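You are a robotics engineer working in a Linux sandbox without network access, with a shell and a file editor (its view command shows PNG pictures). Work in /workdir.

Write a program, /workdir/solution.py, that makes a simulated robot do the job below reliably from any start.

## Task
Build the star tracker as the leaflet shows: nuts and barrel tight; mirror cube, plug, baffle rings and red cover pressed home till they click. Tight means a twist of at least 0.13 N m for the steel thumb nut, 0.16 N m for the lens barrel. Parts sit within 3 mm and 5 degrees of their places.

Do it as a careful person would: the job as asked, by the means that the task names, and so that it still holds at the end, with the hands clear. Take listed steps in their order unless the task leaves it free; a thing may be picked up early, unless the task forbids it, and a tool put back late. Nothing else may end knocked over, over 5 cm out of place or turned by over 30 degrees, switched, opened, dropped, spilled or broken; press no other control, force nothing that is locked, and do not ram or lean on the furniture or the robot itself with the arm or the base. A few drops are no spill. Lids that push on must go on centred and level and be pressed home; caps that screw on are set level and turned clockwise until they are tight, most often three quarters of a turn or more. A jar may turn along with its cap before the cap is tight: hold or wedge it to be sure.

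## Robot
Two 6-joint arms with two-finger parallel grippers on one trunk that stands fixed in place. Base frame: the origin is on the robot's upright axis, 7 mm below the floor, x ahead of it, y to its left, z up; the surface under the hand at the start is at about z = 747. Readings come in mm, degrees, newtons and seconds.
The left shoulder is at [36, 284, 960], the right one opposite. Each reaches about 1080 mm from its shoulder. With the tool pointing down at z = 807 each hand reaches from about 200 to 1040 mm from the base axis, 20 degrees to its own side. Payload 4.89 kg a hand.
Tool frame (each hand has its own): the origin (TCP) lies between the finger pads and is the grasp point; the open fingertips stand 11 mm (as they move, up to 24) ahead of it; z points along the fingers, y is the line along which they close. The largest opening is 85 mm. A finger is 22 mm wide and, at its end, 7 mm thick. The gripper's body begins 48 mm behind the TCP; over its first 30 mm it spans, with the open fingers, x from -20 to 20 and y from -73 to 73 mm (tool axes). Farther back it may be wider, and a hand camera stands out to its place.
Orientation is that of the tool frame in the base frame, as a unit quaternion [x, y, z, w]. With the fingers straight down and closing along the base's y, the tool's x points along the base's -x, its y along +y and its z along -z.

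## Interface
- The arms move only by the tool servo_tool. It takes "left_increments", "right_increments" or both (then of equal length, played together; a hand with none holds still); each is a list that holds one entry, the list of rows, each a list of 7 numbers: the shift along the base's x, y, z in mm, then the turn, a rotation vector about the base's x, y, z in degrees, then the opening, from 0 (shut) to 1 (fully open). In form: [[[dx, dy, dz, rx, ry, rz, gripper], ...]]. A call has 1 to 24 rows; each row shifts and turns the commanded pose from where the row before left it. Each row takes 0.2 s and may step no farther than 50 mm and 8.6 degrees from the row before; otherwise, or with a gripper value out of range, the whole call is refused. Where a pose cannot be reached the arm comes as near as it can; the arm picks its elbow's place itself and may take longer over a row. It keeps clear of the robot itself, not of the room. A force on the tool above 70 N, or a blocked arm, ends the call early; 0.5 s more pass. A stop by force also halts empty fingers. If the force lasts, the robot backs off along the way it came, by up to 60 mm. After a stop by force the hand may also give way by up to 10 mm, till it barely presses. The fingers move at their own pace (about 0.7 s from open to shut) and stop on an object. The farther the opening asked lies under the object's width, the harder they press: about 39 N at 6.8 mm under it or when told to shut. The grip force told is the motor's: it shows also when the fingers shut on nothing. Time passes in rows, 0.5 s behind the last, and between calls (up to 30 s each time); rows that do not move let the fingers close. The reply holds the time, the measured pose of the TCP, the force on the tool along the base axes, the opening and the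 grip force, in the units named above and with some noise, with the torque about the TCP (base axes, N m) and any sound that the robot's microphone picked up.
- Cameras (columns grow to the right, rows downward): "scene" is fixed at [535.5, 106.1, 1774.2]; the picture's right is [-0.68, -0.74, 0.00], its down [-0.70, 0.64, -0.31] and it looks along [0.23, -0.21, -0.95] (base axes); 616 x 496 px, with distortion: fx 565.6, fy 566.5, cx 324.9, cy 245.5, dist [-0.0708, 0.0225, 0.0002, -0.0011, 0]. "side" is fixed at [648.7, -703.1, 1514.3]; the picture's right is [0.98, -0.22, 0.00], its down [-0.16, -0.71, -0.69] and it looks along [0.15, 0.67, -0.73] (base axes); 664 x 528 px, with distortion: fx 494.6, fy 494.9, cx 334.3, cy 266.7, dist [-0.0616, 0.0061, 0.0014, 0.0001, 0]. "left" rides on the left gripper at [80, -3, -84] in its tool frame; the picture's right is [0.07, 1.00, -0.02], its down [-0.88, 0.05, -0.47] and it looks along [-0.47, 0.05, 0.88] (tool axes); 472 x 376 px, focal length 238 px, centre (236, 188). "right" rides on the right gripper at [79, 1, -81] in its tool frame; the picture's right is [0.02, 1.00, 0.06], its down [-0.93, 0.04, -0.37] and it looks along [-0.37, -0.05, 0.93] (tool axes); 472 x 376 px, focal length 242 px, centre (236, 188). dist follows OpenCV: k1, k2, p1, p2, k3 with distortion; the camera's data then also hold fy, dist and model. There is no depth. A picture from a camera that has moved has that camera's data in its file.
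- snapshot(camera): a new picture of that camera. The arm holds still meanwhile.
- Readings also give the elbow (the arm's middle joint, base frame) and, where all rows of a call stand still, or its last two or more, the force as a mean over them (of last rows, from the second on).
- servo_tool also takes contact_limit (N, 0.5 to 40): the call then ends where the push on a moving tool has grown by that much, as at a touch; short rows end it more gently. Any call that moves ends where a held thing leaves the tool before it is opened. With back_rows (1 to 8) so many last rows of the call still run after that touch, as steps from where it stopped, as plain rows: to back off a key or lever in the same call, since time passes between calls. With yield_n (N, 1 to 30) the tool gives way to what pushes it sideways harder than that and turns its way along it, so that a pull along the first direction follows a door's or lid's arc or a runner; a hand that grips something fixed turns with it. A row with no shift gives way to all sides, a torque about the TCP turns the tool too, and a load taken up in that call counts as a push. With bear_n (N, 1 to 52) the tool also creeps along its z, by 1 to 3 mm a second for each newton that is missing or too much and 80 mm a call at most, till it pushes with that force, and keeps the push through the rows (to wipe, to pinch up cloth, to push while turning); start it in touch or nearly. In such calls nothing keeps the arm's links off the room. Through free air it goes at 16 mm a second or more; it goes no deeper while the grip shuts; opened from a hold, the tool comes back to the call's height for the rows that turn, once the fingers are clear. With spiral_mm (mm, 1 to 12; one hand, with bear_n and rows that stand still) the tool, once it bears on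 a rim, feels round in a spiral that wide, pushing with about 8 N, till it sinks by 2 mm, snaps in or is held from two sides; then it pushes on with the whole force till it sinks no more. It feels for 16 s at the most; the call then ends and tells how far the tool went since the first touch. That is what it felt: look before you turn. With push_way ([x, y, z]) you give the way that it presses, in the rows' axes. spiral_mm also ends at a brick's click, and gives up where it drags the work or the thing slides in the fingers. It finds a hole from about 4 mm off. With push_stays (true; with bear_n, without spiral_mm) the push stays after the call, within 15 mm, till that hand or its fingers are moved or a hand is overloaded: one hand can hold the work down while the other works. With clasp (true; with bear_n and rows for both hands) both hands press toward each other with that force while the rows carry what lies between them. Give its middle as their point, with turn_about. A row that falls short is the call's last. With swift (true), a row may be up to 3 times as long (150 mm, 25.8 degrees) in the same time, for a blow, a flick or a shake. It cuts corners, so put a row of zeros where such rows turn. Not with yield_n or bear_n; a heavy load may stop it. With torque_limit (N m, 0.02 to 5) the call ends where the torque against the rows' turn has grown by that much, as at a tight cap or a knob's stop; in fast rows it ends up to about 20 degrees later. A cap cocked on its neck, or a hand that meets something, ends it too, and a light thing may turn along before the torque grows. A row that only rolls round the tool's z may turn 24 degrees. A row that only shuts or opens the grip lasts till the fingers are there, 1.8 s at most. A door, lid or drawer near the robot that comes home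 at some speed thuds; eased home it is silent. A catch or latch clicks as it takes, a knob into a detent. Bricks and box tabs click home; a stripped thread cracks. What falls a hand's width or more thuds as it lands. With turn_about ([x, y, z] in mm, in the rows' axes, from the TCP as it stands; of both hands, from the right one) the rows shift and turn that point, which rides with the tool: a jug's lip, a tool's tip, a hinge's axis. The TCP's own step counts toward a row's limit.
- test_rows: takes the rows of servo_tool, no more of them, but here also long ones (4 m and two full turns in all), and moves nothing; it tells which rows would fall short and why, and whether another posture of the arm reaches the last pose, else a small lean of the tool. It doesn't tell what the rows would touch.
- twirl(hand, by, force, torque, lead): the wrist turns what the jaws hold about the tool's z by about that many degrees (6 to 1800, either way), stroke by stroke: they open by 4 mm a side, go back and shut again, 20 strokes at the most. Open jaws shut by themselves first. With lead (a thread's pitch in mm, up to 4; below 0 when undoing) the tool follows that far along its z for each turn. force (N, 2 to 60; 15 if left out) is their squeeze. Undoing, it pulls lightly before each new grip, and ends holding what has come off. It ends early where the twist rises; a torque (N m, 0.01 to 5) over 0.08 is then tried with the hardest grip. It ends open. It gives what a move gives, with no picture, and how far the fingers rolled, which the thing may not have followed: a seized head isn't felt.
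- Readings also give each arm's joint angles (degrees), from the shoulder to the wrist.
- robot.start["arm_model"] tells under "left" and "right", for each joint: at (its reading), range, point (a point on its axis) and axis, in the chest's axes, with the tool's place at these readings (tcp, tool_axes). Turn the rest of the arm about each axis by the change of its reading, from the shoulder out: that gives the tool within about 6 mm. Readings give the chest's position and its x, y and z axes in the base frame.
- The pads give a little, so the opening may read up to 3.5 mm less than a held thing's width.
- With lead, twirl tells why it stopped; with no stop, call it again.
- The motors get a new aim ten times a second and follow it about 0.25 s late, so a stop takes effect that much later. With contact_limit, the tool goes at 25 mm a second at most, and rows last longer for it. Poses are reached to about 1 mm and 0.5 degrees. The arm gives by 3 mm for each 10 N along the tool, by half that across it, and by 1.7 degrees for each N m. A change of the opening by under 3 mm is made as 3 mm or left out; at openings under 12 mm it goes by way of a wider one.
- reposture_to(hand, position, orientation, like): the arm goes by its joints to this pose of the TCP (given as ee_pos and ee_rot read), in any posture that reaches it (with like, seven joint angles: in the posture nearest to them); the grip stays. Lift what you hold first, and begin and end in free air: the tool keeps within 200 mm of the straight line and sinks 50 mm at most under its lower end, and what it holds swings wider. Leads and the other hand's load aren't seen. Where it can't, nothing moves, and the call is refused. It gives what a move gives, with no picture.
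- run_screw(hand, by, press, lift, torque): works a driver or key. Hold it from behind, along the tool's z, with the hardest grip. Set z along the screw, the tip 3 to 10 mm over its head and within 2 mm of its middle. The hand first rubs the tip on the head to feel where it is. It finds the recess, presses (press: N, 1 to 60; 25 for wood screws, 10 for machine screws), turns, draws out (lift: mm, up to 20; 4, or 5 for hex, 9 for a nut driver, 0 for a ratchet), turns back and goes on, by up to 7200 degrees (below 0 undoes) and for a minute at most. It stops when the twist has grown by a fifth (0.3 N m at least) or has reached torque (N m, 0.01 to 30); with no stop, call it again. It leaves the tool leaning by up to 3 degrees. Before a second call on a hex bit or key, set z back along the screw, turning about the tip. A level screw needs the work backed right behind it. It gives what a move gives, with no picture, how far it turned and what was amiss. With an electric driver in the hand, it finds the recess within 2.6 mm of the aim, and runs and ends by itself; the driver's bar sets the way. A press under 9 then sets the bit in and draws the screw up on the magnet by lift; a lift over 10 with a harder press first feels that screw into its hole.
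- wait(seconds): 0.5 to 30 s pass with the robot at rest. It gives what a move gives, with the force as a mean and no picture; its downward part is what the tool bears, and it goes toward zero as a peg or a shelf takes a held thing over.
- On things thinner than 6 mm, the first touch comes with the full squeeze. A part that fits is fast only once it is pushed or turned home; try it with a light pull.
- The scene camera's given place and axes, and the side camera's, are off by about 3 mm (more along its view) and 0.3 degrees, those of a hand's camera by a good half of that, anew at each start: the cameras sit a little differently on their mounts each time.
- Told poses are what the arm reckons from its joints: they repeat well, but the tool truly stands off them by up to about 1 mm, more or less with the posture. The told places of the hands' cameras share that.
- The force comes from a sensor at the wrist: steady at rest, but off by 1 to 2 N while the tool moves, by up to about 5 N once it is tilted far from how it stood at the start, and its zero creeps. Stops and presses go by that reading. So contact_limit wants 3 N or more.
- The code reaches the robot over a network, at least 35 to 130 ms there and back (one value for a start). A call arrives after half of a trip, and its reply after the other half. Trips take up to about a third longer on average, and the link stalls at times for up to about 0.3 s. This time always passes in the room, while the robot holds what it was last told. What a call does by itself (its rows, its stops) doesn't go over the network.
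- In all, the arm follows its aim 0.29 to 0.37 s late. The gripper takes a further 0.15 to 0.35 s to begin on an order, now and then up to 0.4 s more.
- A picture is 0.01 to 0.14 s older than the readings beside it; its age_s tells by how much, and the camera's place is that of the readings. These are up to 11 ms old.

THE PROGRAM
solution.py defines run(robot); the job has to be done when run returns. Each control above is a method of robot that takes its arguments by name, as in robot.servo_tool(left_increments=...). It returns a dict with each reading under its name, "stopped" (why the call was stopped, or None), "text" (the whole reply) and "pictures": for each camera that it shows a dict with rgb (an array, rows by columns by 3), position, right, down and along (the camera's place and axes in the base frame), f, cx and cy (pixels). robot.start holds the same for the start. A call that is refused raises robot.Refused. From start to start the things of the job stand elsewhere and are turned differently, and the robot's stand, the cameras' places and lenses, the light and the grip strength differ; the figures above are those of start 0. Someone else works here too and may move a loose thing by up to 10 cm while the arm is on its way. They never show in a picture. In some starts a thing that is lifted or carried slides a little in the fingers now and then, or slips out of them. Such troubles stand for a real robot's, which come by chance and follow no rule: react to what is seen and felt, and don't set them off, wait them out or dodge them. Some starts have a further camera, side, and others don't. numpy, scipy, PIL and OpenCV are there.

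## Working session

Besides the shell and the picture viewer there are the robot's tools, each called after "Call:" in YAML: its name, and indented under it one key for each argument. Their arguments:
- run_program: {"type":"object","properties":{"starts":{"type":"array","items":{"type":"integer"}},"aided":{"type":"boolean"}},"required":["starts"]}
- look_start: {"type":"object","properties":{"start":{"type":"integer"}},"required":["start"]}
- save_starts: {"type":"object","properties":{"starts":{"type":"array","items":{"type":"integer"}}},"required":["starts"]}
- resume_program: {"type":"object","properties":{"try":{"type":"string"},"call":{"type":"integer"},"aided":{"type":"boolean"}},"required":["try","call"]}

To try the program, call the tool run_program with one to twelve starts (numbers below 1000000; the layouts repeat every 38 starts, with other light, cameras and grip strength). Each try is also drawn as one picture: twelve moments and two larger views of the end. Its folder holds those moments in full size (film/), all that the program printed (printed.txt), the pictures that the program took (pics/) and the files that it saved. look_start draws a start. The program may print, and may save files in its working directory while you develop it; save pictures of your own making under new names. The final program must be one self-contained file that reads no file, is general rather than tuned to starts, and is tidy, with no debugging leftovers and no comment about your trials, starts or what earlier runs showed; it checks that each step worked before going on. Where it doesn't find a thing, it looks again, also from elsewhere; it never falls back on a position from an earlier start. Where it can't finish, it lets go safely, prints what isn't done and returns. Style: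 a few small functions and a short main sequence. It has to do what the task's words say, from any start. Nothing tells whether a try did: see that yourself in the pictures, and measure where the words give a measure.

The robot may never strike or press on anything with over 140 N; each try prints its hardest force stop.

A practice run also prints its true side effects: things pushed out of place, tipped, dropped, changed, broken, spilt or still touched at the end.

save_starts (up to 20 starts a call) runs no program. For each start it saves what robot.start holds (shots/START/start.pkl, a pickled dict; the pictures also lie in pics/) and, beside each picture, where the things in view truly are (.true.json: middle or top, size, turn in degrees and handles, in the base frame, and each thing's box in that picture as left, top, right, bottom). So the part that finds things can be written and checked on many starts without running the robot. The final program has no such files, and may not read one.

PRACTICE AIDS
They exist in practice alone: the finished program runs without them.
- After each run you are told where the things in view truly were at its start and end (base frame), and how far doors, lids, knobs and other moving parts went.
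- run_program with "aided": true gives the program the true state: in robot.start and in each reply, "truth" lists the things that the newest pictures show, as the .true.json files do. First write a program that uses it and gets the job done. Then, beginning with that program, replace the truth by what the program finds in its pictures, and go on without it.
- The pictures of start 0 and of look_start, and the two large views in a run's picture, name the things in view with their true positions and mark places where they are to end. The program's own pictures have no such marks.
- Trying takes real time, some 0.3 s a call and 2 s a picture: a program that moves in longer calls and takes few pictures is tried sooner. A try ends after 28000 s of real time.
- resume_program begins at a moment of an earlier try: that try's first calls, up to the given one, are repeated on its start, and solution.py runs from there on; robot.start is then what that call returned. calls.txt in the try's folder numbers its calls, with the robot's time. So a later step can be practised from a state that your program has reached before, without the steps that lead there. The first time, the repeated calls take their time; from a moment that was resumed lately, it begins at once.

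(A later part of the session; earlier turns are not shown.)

Call:
run_program:
  starts: [3,4,6,7,9,10,11,12,13,15,18,31]

```text
start 3: the program ran to its end; ended at 989 s after 530 calls; force stops 0; side effects: none; picture: runs/016_start3/film.png
truly, at the start (base frame, mm): tracker housing middle [654.0, -80.0, 765.0], turned -112.0 degrees; detector board middle [925.0, 93.0, 745.0], turned -139.0 degrees; lens mount middle [948.0, 200.0, 748.0], turned 90.0 degrees; purple lens cell middle [864.0, 224.0, 746.0], turned -123.0 degrees; green lens cell middle [852.0, 158.0, 746.0], turned -79.0 degrees; blue lens cell middle [828.0, 102.0, 746.0], turned -176.0 degrees; red lens cell middle [868.0, 277.0, 746.0], turned 130.0 degrees; steel thumb nut middle [798.0, 205.0, 748.0], turned -75.0 degrees; steel thumb nut middle [764.0, 168.0, 748.0], turned -20.0 degrees; lens barrel middle [655.0, -233.0, 767.0], turned -54.0 degrees; smallest baffle ring middle [797.0, -423.0, 749.0], turned -93.0 degrees; small baffle ring middle [753.0, -236.0, 749.0], turned -172.0 degrees; large baffle ring middle [777.0, -348.0, 749.0], turned 63.0 degrees; largest baffle ring middle [633.0, -338.0, 749.0], turned -23.0 degrees; baffle cover middle [684.0, -426.0, 746.0], turned 25.0 degrees; mirror cube middle [782.0, 78.0, 747.0], turned 76.0 degrees
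truly, at the end (base frame, mm): tracker housing middle [750.0, -36.0, 765.0], turned 176.0 degrees; detector board middle [750.0, -37.0, 773.0], turned -3.0 degrees; lens mount middle [750.0, -36.0, 781.0], turned 176.0 degrees; purple lens cell middle [750.0, -36.0, 793.0], turned -128.0 degrees; green lens cell middle [750.0, -36.0, 803.0], turned -83.0 degrees; blue lens cell middle [750.0, -36.0, 813.0], turned -165.0 degrees; red lens cell middle [750.0, -36.0, 823.0], turned 81.0 degrees; steel thumb nut middle [785.0, -39.0, 791.0], turned -103.0 degrees; steel thumb nut middle [714.0, -34.0, 791.0], turned -49.0 degrees; lens barrel middle [750.0, -36.0, 812.0], turned 143.0 degrees; smallest baffle ring middle [750.0, -36.0, 845.0], turned -98.0 degrees; small baffle ring middle [750.0, -36.0, 860.0], turned 123.0 degrees; large baffle ring middle [750.0, -36.0, 875.0], turned 60.0 degrees; largest baffle ring middle [750.0, -36.0, 890.0], turned -27.0 degrees; baffle cover middle [750.0, -36.0, 902.0], turned 36.0 degrees; mirror cube middle [812.0, -40.0, 771.0], turned -4.0 degrees
Trying again: the detector board is not home
Trying again: the near thumb nut is not where it seemed to be
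The star tracker is built.

start 4: the program ran to its end; ended at 506 s after 227 calls; force stops 0; side effects: none; picture: runs/016_start4/film.png
truly, at the start (base frame, mm): tracker housing middle [763.0, 72.0, 762.0], turned 156.0 degrees; detector board middle [815.0, 235.0, 742.0], turned 91.0 degrees; lens mount middle [815.0, 375.0, 744.0], turned 57.0 degrees; purple lens cell middle [730.0, 215.0, 743.0], turned -97.0 degrees; green lens cell middle [718.0, 343.0, 743.0], turned 152.0 degrees; blue lens cell middle [712.0, 287.0, 743.0], turned 148.0 degrees; red lens cell middle [724.0, 417.0, 743.0], turned -150.0 degrees; steel thumb nut middle [651.0, 203.0, 744.0], turned 173.0 degrees; steel thumb nut middle [648.0, 263.0, 744.0], turned 111.0 degrees; lens barrel middle [759.0, -231.0, 764.0], turned -84.0 degrees; smallest baffle ring middle [939.0, -301.0, 745.0], turned 154.0 degrees; small baffle ring middle [780.0, -304.0, 745.0], turned -25.0 degrees; large baffle ring middle [859.0, -162.0, 745.0], turned 30.0 degrees; largest baffle ring middle [926.0, -222.0, 745.0], turned 71.0 degrees; baffle cover middle [819.0, -380.0, 743.0], turned -76.0 degrees; mirror cube middle [681.0, 324.0, 743.0], turned 13.0 degrees
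truly, at the end (base frame, mm): tracker housing middle [758.0, -16.0, 762.0], turned -179.0 degrees; detector board middle [758.0, -16.0, 770.0], turned 1.0 degrees; lens mount middle [758.0, -16.0, 777.0], turned -180.0 degrees; purple lens cell middle [730.0, 215.0, 743.0], turned -97.0 degrees; green lens cell middle [718.0, 343.0, 743.0], turned 152.0 degrees; blue lens cell middle [712.0, 287.0, 743.0], turned 148.0 degrees; red lens cell middle [724.0, 417.0, 743.0], turned -150.0 degrees; steel thumb nut middle [689.0, -21.0, 747.0], turned 86.0 degrees; steel thumb nut middle [793.0, -16.0, 788.0], turned 77.0 degrees; lens barrel middle [759.0, -231.0, 764.0], turned -84.0 degrees; smallest baffle ring middle [939.0, -301.0, 745.0], turned 154.0 degrees; small baffle ring middle [780.0, -304.0, 745.0], turned -25.0 degrees; large baffle ring middle [859.0, -162.0, 745.0], turned 30.0 degrees; largest baffle ring middle [926.0, -222.0, 745.0], turned 71.0 degrees; baffle cover middle [819.0, -380.0, 743.0], turned -76.0 degrees; mirror cube middle [681.0, 324.0, 743.0], turned 13.0 degrees
Trying again: the near thumb nut is not home
Trying again: the near thumb nut is out of reach
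Trying again: the near thumb nut cannot be seen
Trying again: the near thumb nut is out of reach
Trying again: the near thumb nut cannot be seen
Trying again: the near thumb nut is out of reach
Trying again: the near thumb nut cannot be seen
Trying again: the near thumb nut is out of reach
Not done: near thumb nut, plug, mirror cube, purple lens cell, green lens cell, blue lens cell, red lens cell, lens barrel, smallest baffle ring, smal

start 6: the program ran to its end; ended at 1054 s after 537 calls; force stops 0; side effects: none; picture: runs/016_start6/film.png
truly, at the start (base frame, mm): tracker housing middle [790.0, 41.0, 779.0], turned 90.0 degrees; detector board middle [931.0, 204.0, 758.0], turned 22.0 degrees; lens mount middle [948.0, 334.0, 761.0], turned -95.0 degrees; purple lens cell middle [827.0, 230.0, 759.0], turned -29.0 degrees; green lens cell middle [865.0, 277.0, 759.0], turned -166.0 degrees; blue lens cell middle [871.0, 390.0, 759.0], turned 82.0 degrees; red lens cell middle [889.0, 329.0, 759.0], turned 8.0 degrees; steel thumb nut middle [742.0, 241.0, 760.0], turned 121.0 degrees; steel thumb nut middle [762.0, 279.0, 760.0], turned -1.0 degrees; lens barrel middle [724.0, -184.0, 781.0], turned -88.0 degrees; smallest baffle ring middle [709.0, -279.0, 762.0], turned -118.0 degrees; small baffle ring middle [849.0, -365.0, 762.0], turned 23.0 degrees; large baffle ring middle [691.0, -339.0, 762.0], turned -148.0 degrees; largest baffle ring middle [889.0, -190.0, 762.0], turned -28.0 degrees; baffle cover middle [849.0, -271.0, 759.0], turned -175.0 degrees; mirror cube middle [805.0, 346.0, 760.0], turned -114.0 degrees
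truly, at the end (base frame, mm): tracker housing middle [765.0, -27.0, 779.0], turned -164.0 degrees; detector board middle [765.0, -27.0, 788.0], turned 16.0 degrees; lens mount middle [765.0, -27.0, 795.0], turned -165.0 degrees; purple lens cell middle [765.0, -27.0, 808.0], turned -13.0 degrees; green lens cell middle [765.0, -27.0, 819.0], turned -151.0 degrees; blue lens cell middle [764.0, -26.0, 829.0], turned 67.0 degrees; red lens cell middle [764.0, -27.0, 840.0], turned 8.0 degrees; steel thumb nut middle [801.0, -17.0, 807.0], turned -45.0 degrees; steel thumb nut middle [729.0, -37.0, 807.0], turned -163.0 degrees; lens barrel middle [765.0, -27.0, 828.0], turned 159.0 degrees; smallest baffle ring middle [765.0, -27.0, 863.0], turned -104.0 degrees; small baffle ring middle [765.0, -27.0, 879.0], turned 41.0 degrees; large baffle ring middle [765.0, -27.0, 894.0], turned -176.0 degrees; largest baffle ring middle [765.0, -27.0, 910.0], turned -86.0 degrees; baffle cover middle [765.0, -27.0, 923.0], turned -159.0 degrees; mirror cube middle [829.0, -9.0, 785.0], turned -74.0 degrees
Trying again: the left arm fell short: stopped in row 14 (left hand): the held thing left the tool; the commanded pose is now the measured one
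Trying again: the fingers met something beside the lens mount
Trying again: the left arm fell short: stopped in row 9 (left hand): the held thing left the tool; the commanded pose is now the measured one
Trying again: the lens mount sits askew in the fingers
Trying again: the fingers missed the smallest baffle ring
Trying again: the smallest baffle ring is not where it seemed to be
The star tracker is built.

start 7: the program ran to its end; ended at 652 s after 278 calls; force stops 0; side effects: star nut0 on the floor; picture: runs/016_start7/film.png
truly, at the start (base frame, mm): tracker housing middle [689.0, 162.0, 775.0], turned 5.0 degrees; detector board middle [820.0, 305.0, 753.0], turned -68.0 degrees; lens mount middle [869.0, 432.0, 756.0], turned -111.0 degrees; purple lens cell middle [773.0, 393.0, 754.0], turned -35.0 degrees; green lens cell middle [741.0, 333.0, 754.0], turned -111.0 degrees; blue lens cell middle [813.0, 504.0, 754.0], turned -169.0 degrees; red lens cell middle [790.0, 451.0, 754.0], turned -34.0 degrees; steel thumb nut middle [689.0, 320.0, 756.0], turned -106.0 degrees; steel thumb nut middle [690.0, 417.0, 756.0], turned 143.0 degrees; lens barrel middle [775.0, -95.0, 776.0], turned 9.0 degrees; smallest baffle ring middle [885.0, -275.0, 757.0], turned -142.0 degrees; small baffle ring middle [770.0, -194.0, 757.0], turned 39.0 degrees; large baffle ring middle [918.0, -102.0, 757.0], turned 169.0 degrees; largest baffle ring middle [771.0, -262.0, 757.0], turned -39.0 degrees; baffle cover middle [895.0, -208.0, 754.0], turned 114.0 degrees; mirror cube middle [746.0, 441.0, 755.0], turned 8.0 degrees
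truly, at the end (base frame, mm): tracker housing middle [724.0, 29.0, 775.0], turned -178.0 degrees; detector board middle [724.0, 29.0, 783.0], turned 2.0 degrees; lens mount middle [724.0, 29.0, 791.0], turned -178.0 degrees; purple lens cell middle [773.0, 393.0, 754.0], turned -35.0 degrees; green lens cell middle [741.0, 333.0, 754.0], turned -111.0 degrees; blue lens cell middle [813.0, 504.0, 754.0], turned -169.0 degrees; red lens cell middle [790.0, 451.0, 754.0], turned -34.0 degrees; steel thumb nut middle [519.0, -4.0, 12.0], turned -83.0 degrees; steel thumb nut middle [761.0, 31.0, 802.0], turned -164.0 degrees; lens barrel middle [775.0, -95.0, 776.0], turned 9.0 degrees; smallest baffle ring middle [885.0, -275.0, 757.0], turned -142.0 degrees; small baffle ring middle [770.0, -194.0, 757.0], turned 39.0 degrees; large baffle ring middle [918.0, -102.0, 757.0], turned 169.0 degrees; largest baffle ring middle [771.0, -262.0, 757.0], turned -39.0 degrees; baffle cover middle [895.0, -208.0, 754.0], turned 114.0 degrees; mirror cube middle [746.0, 441.0, 755.0], turned 8.0 degrees
Trying again: the near thumb nut is not home
Trying again: the near thumb nut is not where it seemed to be
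Trying again: the near thumb nut is not where it seemed to be
Trying again: the near thumb nut is not where it seemed to be
Trying again: the near thumb nut is not where it seemed to be
Trying again: the near thumb nut cannot be seen
Trying again: the near thumb nut is not where it seemed to be
Trying again: the near thumb nut is not where it seemed to be
Not done: near thumb nut, plug, mirror cube, purple lens cell, green lens cell, blue lens cell, red lens cell, lens barrel, smallest baffle ring, smal

start 9: the program ran to its end; ended at 1151 s after 556 calls; force stops 0; side effects: none; picture: runs/016_start9/film.png
truly, at the start (base frame, mm): tracker housing middle [717.0, 23.0, 781.0], turned -114.0 degrees; detector board middle [874.0, 206.0, 760.0], turned 48.0 degrees; lens mount middle [846.0, 373.0, 763.0], turned -92.0 degrees; purple lens cell middle [805.0, 193.0, 761.0], turned 31.0 degrees; green lens cell middle [738.0, 402.0, 761.0], turned 135.0 degrees; blue lens cell middle [761.0, 301.0, 761.0], turned 100.0 degrees; red lens cell middle [781.0, 241.0, 761.0], turned -122.0 degrees; steel thumb nut middle [695.0, 194.0, 762.0], turned 173.0 degrees; steel thumb nut middle [686.0, 226.0, 762.0], turned 164.0 degrees; lens barrel middle [717.0, -202.0, 783.0], turned 84.0 degrees; smallest baffle ring middle [780.0, -273.0, 764.0], turned 27.0 degrees; small baffle ring middle [904.0, -300.0, 764.0], turned -61.0 degrees; large baffle ring middle [825.0, -162.0, 764.0], turned 87.0 degrees; largest baffle ring middle [790.0, -352.0, 764.0], turned -45.0 degrees; baffle cover middle [869.0, -245.0, 761.0], turned -121.0 degrees; mirror cube middle [688.0, 325.0, 762.0], turned 119.0 degrees
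truly, at the end (base frame, mm): tracker housing middle [760.0, -28.0, 781.0], turned -166.0 degrees; detector board middle [761.0, -28.0, 790.0], turned 14.0 degrees; lens mount middle [760.0, -28.0, 798.0], turned -167.0 degrees; purple lens cell middle [761.0, -29.0, 810.0], turned 105.0 degrees; green lens cell middle [761.0, -29.0, 821.0], turned -136.0 degrees; blue lens cell middle [761.0, -29.0, 832.0], turned 114.0 degrees; red lens cell middle [761.0, -29.0, 842.0], turned -107.0 degrees; steel thumb nut middle [796.0, -20.0, 809.0], turned 108.0 degrees; steel thumb nut middle [724.0, -37.0, 809.0], turned 66.0 degrees; lens barrel middle [760.0, -28.0, 830.0], turned 159.0 degrees; smallest baffle ring middle [760.0, -28.0, 865.0], turned 40.0 degrees; small baffle ring middle [760.0, -28.0, 881.0], turned -32.0 degrees; large baffle ring middle [760.0, -28.0, 897.0], turned 131.0 degrees; largest baffle ring middle [760.0, -28.0, 912.0], turned -33.0 degrees; baffle cover middle [760.0, -28.0, 925.0], turned -123.0 degrees; mirror cube middle [825.0, -13.0, 787.0], turned -167.0 degrees
Trying again: the housing is not where it seemed to be
Trying again: the housing is not where it seemed to be
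Trying again: the housing is not where it seemed to be
Trying again: the housing is not where it was set down
Trying again: the fingers met something beside the plug
The star tracker is built.

start 10: the program ran to its end; ended at 805 s after 386 calls; force stops 0; side effects: none; picture: runs/016_start10/film.png
truly, at the start (base frame, mm): tracker housing middle [868.0, -265.0, 782.0], turned -157.0 degrees; detector board middle [850.0, -73.0, 760.0], turned -109.0 degrees; lens mount middle [906.0, 79.0, 763.0], turned -104.0 degrees; purple lens cell middle [819.0, 63.0, 761.0], turned -31.0 degrees; green lens cell middle [792.0, -57.0, 761.0], turned 152.0 degrees; blue lens cell middle [813.0, 5.0, 761.0], turned 84.0 degrees; red lens cell middle [835.0, 144.0, 761.0], turned 172.0 degrees; steel thumb nut middle [699.0, -12.0, 763.0], turned 32.0 degrees; steel thumb nut middle [739.0, 117.0, 763.0], turned -147.0 degrees; lens barrel middle [713.0, -430.0, 784.0], turned -75.0 degrees; smallest baffle ring middle [828.0, -625.0, 764.0], turned -37.0 degrees; small baffle ring middle [833.0, -487.0, 764.0], turned -100.0 degrees; large baffle ring middle [704.0, -527.0, 764.0], turned 51.0 degrees; largest baffle ring middle [694.0, -606.0, 764.0], turned -117.0 degrees; baffle cover middle [821.0, -552.0, 761.0], turned 151.0 degrees; mirror cube middle [728.0, 59.0, 762.0], turned -92.0 degrees
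truly, at the end (base frame, mm): tracker housing middle [707.0, -135.0, 782.0], turned 164.0 degrees; detector board middle [707.0, -135.0, 791.0], turned 164.0 degrees; lens mount middle [707.0, -134.0, 798.0], turned 164.0 degrees; purple lens cell middle [707.0, -135.0, 811.0], turned -32.0 degrees; green lens cell middle [707.0, -135.0, 822.0], turned -114.0 degrees; blue lens cell middle [708.0, -134.0, 832.0], turned 83.0 degrees; red lens cell middle [762.0, -29.0, 771.0], turned -151.0 degrees; steel thumb nut middle [671.0, -124.0, 810.0], turned 98.0 degrees; steel thumb nut middle [742.0, -145.0, 810.0], turned -78.0 degrees; lens barrel middle [713.0, -430.0, 784.0], turned -75.0 degrees; smallest baffle ring middle [828.0, -625.0, 764.0], turned -37.0 degrees; small baffle ring middle [833.0, -487.0, 764.0], turned -100.0 degrees; large baffle ring middle [704.0, -527.0, 764.0], turned 51.0 degrees; largest baffle ring middle [694.0, -606.0, 764.0], turned -117.0 degrees; baffle cover middle [821.0, -552.0, 761.0], turned 151.0 degrees; mirror cube middle [770.0, -153.0, 788.0], turned -17.0 degrees
Trying again: the fingers missed the red lens cell
Trying again: the red lens cell is not where it seemed to be
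Trying again: the left arm fell short: stopped in row 7 (left hand): the held thing left the tool; the commanded pose is now the measured one
Trying again: the fingers missed the red lens cell
Trying again: the red lens cell is not where it seemed to be
Trying again: the red lens cell is not where it seemed to be
Trying again: the red lens cell is not where it seemed to be
Trying again: the red lens cell is not where it seemed to be
Not done: red lens cell, lens barrel, smallest baffle ring, small baffle ring, large baffle ring, largest baffle ring, red cover

start 11: the program ran to its end; ended at 985 s after 500 calls; force stops 0; side effects: none; picture: runs/016_start11/film.png
truly, at the start (base frame, mm): tracker housing middle [895.0, 44.0, 767.0], turned 102.0 degrees; detector board middle [937.0, 245.0, 747.0], turned 35.0 degrees; lens mount middle [834.0, 362.0, 750.0], turned -54.0 degrees; purple lens cell middle [833.0, 252.0, 748.0], turned 120.0 degrees; green lens cell middle [776.0, 349.0, 748.0], turned 75.0 degrees; blue lens cell middle [872.0, 227.0, 748.0], turned 12.0 degrees; red lens cell middle [791.0, 296.0, 748.0], turned -156.0 degrees; steel thumb nut middle [790.0, 169.0, 750.0], turned -5.0 degrees; steel thumb nut middle [789.0, 200.0, 750.0], turned -7.0 degrees; lens barrel middle [791.0, -211.0, 770.0], turned -10.0 degrees; smallest baffle ring middle [794.0, -283.0, 751.0], turned 17.0 degrees; small baffle ring middle [896.0, -363.0, 751.0], turned 126.0 degrees; large baffle ring middle [903.0, -293.0, 751.0], turned 36.0 degrees; largest baffle ring middle [894.0, -195.0, 751.0], turned 103.0 degrees; baffle cover middle [770.0, -359.0, 748.0], turned 48.0 degrees; mirror cube middle [706.0, 261.0, 749.0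], turned -25.0 degrees
truly, at the end (base frame, mm): tracker housing middle [768.0, -19.0, 767.0], turned 179.0 degrees; detector board middle [768.0, -19.0, 776.0], turned -1.0 degrees; lens mount middle [768.0, -19.0, 783.0], turned -1.0 degrees; purple lens cell middle [769.0, -19.0, 795.0], turned 117.0 degrees; green lens cell middle [769.0, -19.0, 806.0], turned 73.0 degrees; blue lens cell middle [769.0, -19.0, 816.0], turned 10.0 degrees; red lens cell middle [769.0, -18.0, 826.0], turned -157.0 degrees; steel thumb nut middle [803.0, -20.0, 794.0], turned 93.0 degrees; steel thumb nut middle [733.0, -18.0, 794.0], turned 31.0 degrees; lens barrel middle [768.0, -19.0, 814.0], turned 95.0 degrees; smallest baffle ring middle [768.0, -19.0, 848.0], turned 15.0 degrees; small baffle ring middle [768.0, -19.0, 863.0], turned -162.0 degrees; large baffle ring middle [768.0, -19.0, 878.0], turned 35.0 degrees; largest baffle ring middle [768.0, -19.0, 893.0], turned 101.0 degrees; baffle cover middle [768.0, -19.0, 905.0], turned 122.0 degrees; mirror cube middle [831.0, -20.0, 773.0], turned -1.0 degrees
Trying again: the lens barrel is not where it seemed to be
The star tracker is built.

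start 12: the program ran to its end; ended at 1024 s after 507 calls; force stops 0; side effects: none; picture: runs/016_start12/film.png
truly, at the start (base frame, mm): tracker housing middle [730.0, 106.0, 771.0], turned -153.0 degrees; detector board middle [907.0, 252.0, 750.0], turned 147.0 degrees; lens mount middle [877.0, 413.0, 753.0], turned 82.0 degrees; purple lens cell middle [815.0, 261.0, 751.0], turned 106.0 degrees; green lens cell middle [810.0, 473.0, 751.0], turned -35.0 degrees; blue lens cell middle [791.0, 375.0, 751.0], turned 129.0 degrees; red lens cell middle [790.0, 307.0, 751.0], turned 125.0 degrees; steel thumb nut middle [737.0, 273.0, 752.0], turned 148.0 degrees; steel thumb nut middle [710.0, 294.0, 752.0], turned -175.0 degrees; lens barrel middle [812.0, -72.0, 773.0], turned 36.0 degrees; smallest baffle ring middle [817.0, -150.0, 754.0], turned 33.0 degrees; small baffle ring middle [924.0, -176.0, 754.0], turned -101.0 degrees; large baffle ring middle [838.0, -261.0, 754.0], turned 125.0 degrees; largest baffle ring middle [943.0, -264.0, 754.0], turned 11.0 degrees; baffle cover middle [950.0, -65.0, 751.0], turned -26.0 degrees; mirror cube middle [736.0, 401.0, 752.0], turned -80.0 degrees
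truly, at the end (base frame, mm): tracker housing middle [720.0, 25.0, 771.0], turned 174.0 degrees; detector board middle [721.0, 25.0, 780.0], turned 174.0 degrees; lens mount middle [721.0, 25.0, 788.0], turned -6.0 degrees; purple lens cell middle [721.0, 25.0, 800.0], turned 115.0 degrees; green lens cell middle [721.0, 25.0, 811.0], turned -131.0 degrees; blue lens cell middle [722.0, 25.0, 822.0], turned 123.0 degrees; red lens cell middle [722.0, 25.0, 832.0], turned 119.0 degrees; steel thumb nut middle [757.0, 21.0, 799.0], turned 126.0 degrees; steel thumb nut middle [684.0, 29.0, 799.0], turned -153.0 degrees; lens barrel middle [721.0, 25.0, 820.0], turned -114.0 degrees; smallest baffle ring middle [721.0, 25.0, 855.0], turned 29.0 degrees; small baffle ring middle [721.0, 25.0, 871.0], turned -97.0 degrees; large baffle ring middle [721.0, 25.0, 886.0], turned 119.0 degrees; largest baffle ring middle [721.0, 25.0, 902.0], turned 35.0 degrees; baffle cover middle [721.0, 25.0, 914.0], turned -3.0 degrees; mirror cube middle [786.0, 18.0, 777.0], turned -96.0 degrees
The star tracker is built.

start 13: the program ran to its end; ended at 974 s after 511 calls; force stops 0; side effects: none; picture: runs/016_start13/film.png
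truly, at the start (base frame, mm): tracker housing middle [770.0, -59.0, 770.0], turned -33.0 degrees; detector board middle [939.0, 103.0, 748.0], turned -95.0 degrees; lens mount middle [986.0, 203.0, 751.0], turned 79.0 degrees; purple lens cell middle [934.0, 297.0, 749.0], turned 117.0 degrees; green lens cell middle [934.0, 237.0, 749.0], turned 106.0 degrees; blue lens cell middle [900.0, 177.0, 749.0], turned 63.0 degrees; red lens cell middle [869.0, 114.0, 749.0], turned -23.0 degrees; steel thumb nut middle [816.0, 104.0, 750.0], turned 112.0 degrees; steel thumb nut middle [802.0, 173.0, 750.0], turned 134.0 degrees; lens barrel middle [704.0, -265.0, 772.0], turned -94.0 degrees; smallest baffle ring middle [866.0, -403.0, 752.0], turned -139.0 degrees; small baffle ring middle [735.0, -339.0, 752.0], turned -109.0 degrees; large baffle ring middle [769.0, -426.0, 752.0], turned -179.0 degrees; largest baffle ring middle [878.0, -322.0, 752.0], turned -82.0 degrees; baffle cover middle [829.0, -271.0, 749.0], turned 12.0 degrees; mirror cube middle [856.0, 238.0, 750.0], turned 45.0 degrees
truly, at the end (base frame, mm): tracker housing middle [764.0, -25.0, 770.0], turned 177.0 degrees; detector board middle [763.0, -25.0, 779.0], turned 177.0 degrees; lens mount middle [763.0, -26.0, 787.0], turned -4.0 degrees; purple lens cell middle [763.0, -26.0, 800.0], turned 37.0 degrees; green lens cell middle [763.0, -26.0, 811.0], turned 102.0 degrees; blue lens cell middle [763.0, -26.0, 822.0], turned 59.0 degrees; red lens cell middle [763.0, -25.0, 833.0], turned -27.0 degrees; steel thumb nut middle [726.0, -23.0, 798.0], turned -131.0 degrees; steel thumb nut middle [801.0, -28.0, 798.0], turned -110.0 degrees; lens barrel middle [763.0, -26.0, 820.0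], turned 102.0 degrees; smallest baffle ring middle [763.0, -26.0, 856.0], turned -144.0 degrees; small baffle ring middle [763.0, -26.0, 872.0], turned -112.0 degrees; large baffle ring middle [763.0, -26.0, 888.0], turned -168.0 degrees; largest baffle ring middle [763.0, -26.0, 904.0], turned -86.0 degrees; baffle cover middle [763.0, -26.0, 917.0], turned 8.0 degrees; mirror cube middle [831.0, -29.0, 776.0], turned 87.0 degrees
The star tracker is built.

start 15: the program ran to its end; ended at 633 s after 305 calls; force stops 0; side effects: none; picture: runs/016_start15/film.png
truly, at the start (base frame, mm): tracker housing middle [724.0, -29.0, 771.0], turned 156.0 degrees; detector board middle [987.0, 189.0, 749.0], turned 144.0 degrees; lens mount middle [1007.0, 293.0, 752.0], turned -122.0 degrees; purple lens cell middle [899.0, 153.0, 750.0], turned 12.0 degrees; green lens cell middle [937.0, 349.0, 750.0], turned 125.0 degrees; blue lens cell middle [915.0, 221.0, 750.0], turned -69.0 degrees; red lens cell middle [929.0, 282.0, 750.0], turned 163.0 degrees; steel thumb nut middle [814.0, 157.0, 752.0], turned -178.0 degrees; steel thumb nut middle [836.0, 217.0, 752.0], turned -14.0 degrees; lens barrel middle [757.0, -214.0, 773.0], turned 116.0 degrees; smallest baffle ring middle [826.0, -374.0, 753.0], turned 104.0 degrees; small baffle ring middle [867.0, -245.0, 753.0], turned -36.0 degrees; large baffle ring middle [709.0, -355.0, 753.0], turned -40.0 degrees; largest baffle ring middle [828.0, -308.0, 753.0], turned -151.0 degrees; baffle cover middle [744.0, -278.0, 750.0], turned -175.0 degrees; mirror cube middle [861.0, 289.0, 751.0], turned 152.0 degrees
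truly, at the end (base frame, mm): tracker housing middle [760.0, -29.0, 771.0], turned 169.0 degrees; detector board middle [760.0, -30.0, 780.0], turned -11.0 degrees; lens mount middle [760.0, -30.0, 788.0], turned 168.0 degrees; purple lens cell middle [900.0, 153.0, 750.0], turned 12.0 degrees; green lens cell middle [937.0, 349.0, 750.0], turned 125.0 degrees; blue lens cell middle [915.0, 221.0, 750.0], turned -69.0 degrees; red lens cell middle [929.0, 282.0, 750.0], turned 163.0 degrees; steel thumb nut middle [635.0, 0.0, 748.0], turned 96.0 degrees; steel thumb nut middle [797.0, -37.0, 800.0], turned 42.0 degrees; lens barrel middle [757.0, -214.0, 773.0], turned 116.0 degrees; smallest baffle ring middle [826.0, -374.0, 753.0], turned 104.0 degrees; small baffle ring middle [867.0, -245.0, 753.0], turned -36.0 degrees; large baffle ring middle [709.0, -355.0, 753.0], turned -40.0 degrees; largest baffle ring middle [828.0, -308.0, 753.0], turned -151.0 degrees; baffle cover middle [744.0, -278.0, 750.0], turned -175.0 degrees; mirror cube middle [861.0, 289.0, 751.0], turned 152.0 degrees
Trying again: the near thumb nut is not home
Trying again: the fingers missed the near thumb nut
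Trying again: the fingers missed the near thumb nut
Trying again: the near thumb nut is not where it seemed to be
Trying again: the near thumb nut cannot be seen
Trying again: the fingers missed the near thumb nut
Trying again: the fingers missed the near thumb nut
Trying again: the fingers missed the near thumb nut
Not done: near thumb nut, plug, mirror cube, purple lens cell, green lens cell, blue lens cell, red lens cell, lens barrel, smallest baffle ring, smal

start 18: the program ran to its end; ended at 697 s after 288 calls; force stops 0; side effects: star nut0 on the floor; picture: runs/016_start18/film.png
truly, at the start (base frame, mm): tracker housing middle [935.0, -280.0, 764.0], turned 47.0 degrees; detector board middle [1023.0, -4.0, 743.0], turned -50.0 degrees; lens mount middle [976.0, 118.0, 746.0], turned -77.0 degrees; purple lens cell middle [908.0, 169.0, 744.0], turned -96.0 degrees; green lens cell middle [892.0, 91.0, 744.0], turned 128.0 degrees; blue lens cell middle [937.0, -25.0, 744.0], turned 160.0 degrees; red lens cell middle [927.0, 38.0, 744.0], turned 44.0 degrees; steel thumb nut middle [849.0, -67.0, 745.0], turned 174.0 degrees; steel thumb nut middle [864.0, 18.0, 745.0], turned 51.0 degrees; lens barrel middle [751.0, -468.0, 765.0], turned -27.0 degrees; smallest baffle ring middle [884.0, -650.0, 746.0], turned -60.0 degrees; small baffle ring middle [779.0, -543.0, 746.0], turned 0.0 degrees; large baffle ring middle [773.0, -619.0, 746.0], turned 33.0 degrees; largest baffle ring middle [858.0, -454.0, 746.0], turned -64.0 degrees; baffle cover middle [871.0, -529.0, 744.0], turned -170.0 degrees; mirror cube middle [813.0, 73.0, 745.0], turned 108.0 degrees
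truly, at the end (base frame, mm): tracker housing middle [768.0, -122.0, 764.0], turned 133.0 degrees; detector board middle [768.0, -122.0, 772.0], turned 133.0 degrees; lens mount middle [768.0, -122.0, 780.0], turned 133.0 degrees; purple lens cell middle [908.0, 169.0, 744.0], turned -96.0 degrees; green lens cell middle [892.0, 91.0, 744.0], turned 128.0 degrees; blue lens cell middle [937.0, -25.0, 744.0], turned 160.0 degrees; red lens cell middle [927.0, 38.0, 744.0], turned 44.0 degrees; steel thumb nut middle [894.0, -344.0, 1.0], turned -143.0 degrees; steel thumb nut middle [792.0, -148.0, 791.0], turned 60.0 degrees; lens barrel middle [751.0, -468.0, 765.0], turned -27.0 degrees; smallest baffle ring middle [884.0, -650.0, 746.0], turned -60.0 degrees; small baffle ring middle [779.0, -543.0, 746.0], turned 0.0 degrees; large baffle ring middle [773.0, -619.0, 746.0], turned 33.0 degrees; largest baffle ring middle [858.0, -454.0, 746.0], turned -64.0 degrees; baffle cover middle [871.0, -529.0, 744.0], turned -170.0 degrees; mirror cube middle [813.0, 73.0, 745.0], turned 108.0 degrees
Trying again: the right arm fell short: stopped in row 3 (right hand): the held thing left the tool; the commanded pose is now the measured one
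Trying again: the left arm fell short: stopped in row 13 (left hand): the held thing left the tool; the commanded pose is now the measured one
Trying again: the near thumb nut is not home
Trying again: the near thumb nut is out of reach
Trying again: the near thumb nut is out of reach
Trying again: the near thumb nut is out of reach
Trying again: the near thumb nut is not where it seemed to be
Trying again: the near thumb nut is not where it seemed to be
Trying again: the near thumb nut cannot be seen
Trying again: the near thumb nut is out of reach
Not done: near thumb nut, plug, mirror cube, purple lens cell, green lens cell, blue lens cell, red lens cell, lens barrel, smallest baffle ring, smal

start 31: the program ran to its end; ended at 634 s after 269 calls; force stops 0; side effects: none; picture: runs/016_start31/film.png
truly, at the start (base frame, mm): tracker housing middle [680.0, -241.0, 772.0], turned -37.0 degrees; detector board middle [937.0, -55.0, 750.0], turned 113.0 degrees; lens mount middle [937.0, 90.0, 753.0], turned -94.0 degrees; purple lens cell middle [864.0, 55.0, 751.0], turned -28.0 degrees; green lens cell middle [843.0, -16.0, 751.0], turned -77.0 degrees; blue lens cell middle [859.0, 105.0, 751.0], turned -96.0 degrees; red lens cell middle [842.0, -85.0, 751.0], turned -64.0 degrees; steel thumb nut middle [793.0, 40.0, 753.0], turned -153.0 degrees; steel thumb nut middle [773.0, -8.0, 753.0], turned 41.0 degrees; lens barrel middle [708.0, -451.0, 774.0], turned -14.0 degrees; smallest baffle ring middle [691.0, -538.0, 754.0], turned -26.0 degrees; small baffle ring middle [810.0, -500.0, 754.0], turned 22.0 degrees; large baffle ring middle [752.0, -668.0, 754.0], turned -161.0 degrees; largest baffle ring middle [782.0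, -607.0, 754.0], turned -32.0 degrees; baffle cover middle [663.0, -621.0, 751.0], turned -179.0 degrees; mirror cube middle [763.0, -70.0, 752.0], turned 131.0 degrees
truly, at the end (base frame, mm): tracker housing middle [684.0, -184.0, 772.0], turned 177.0 degrees; detector board middle [684.0, -184.0, 781.0], turned -3.0 degrees; lens mount middle [683.0, -184.0, 788.0], turned 177.0 degrees; purple lens cell middle [864.0, 55.0, 751.0], turned -28.0 degrees; green lens cell middle [843.0, -16.0, 751.0], turned -77.0 degrees; blue lens cell middle [859.0, 105.0, 751.0], turned -96.0 degrees; red lens cell middle [842.0, -85.0, 751.0], turned -64.0 degrees; steel thumb nut middle [618.0, -162.0, 756.0], turned -109.0 degrees; steel thumb nut middle [721.0, -186.0, 800.0], turned -55.0 degrees; lens barrel middle [708.0, -451.0, 774.0], turned -14.0 degrees; smallest baffle ring middle [691.0, -538.0, 754.0], turned -26.0 degrees; small baffle ring middle [810.0, -500.0, 754.0], turned 22.0 degrees; large baffle ring middle [752.0, -668.0, 754.0], turned -161.0 degrees; largest baffle ring middle [782.0, -607.0, 754.0], turned -32.0 degrees; baffle cover middle [663.0, -621.0, 751.0], turned -179.0 degrees; mirror cube middle [763.0, -70.0, 752.0], turned 131.0 degrees
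Trying again: the near thumb nut is not home
Trying again: the near thumb nut is not where it seemed to be
Trying again: the near thumb nut is out of reach
Trying again: the near thumb nut is out of reach
Trying again: the near thumb nut cannot be seen
Trying again: the near thumb nut is not where it seemed to be
Trying again: the near thumb nut is out of reach
Trying again: the near thumb nut is out of reach
Not done: near thumb nut, plug, mirror cube, purple lens cell, green lens cell, blue lens cell, red lens cell, lens barrel, smallest baffle ring, smal
```

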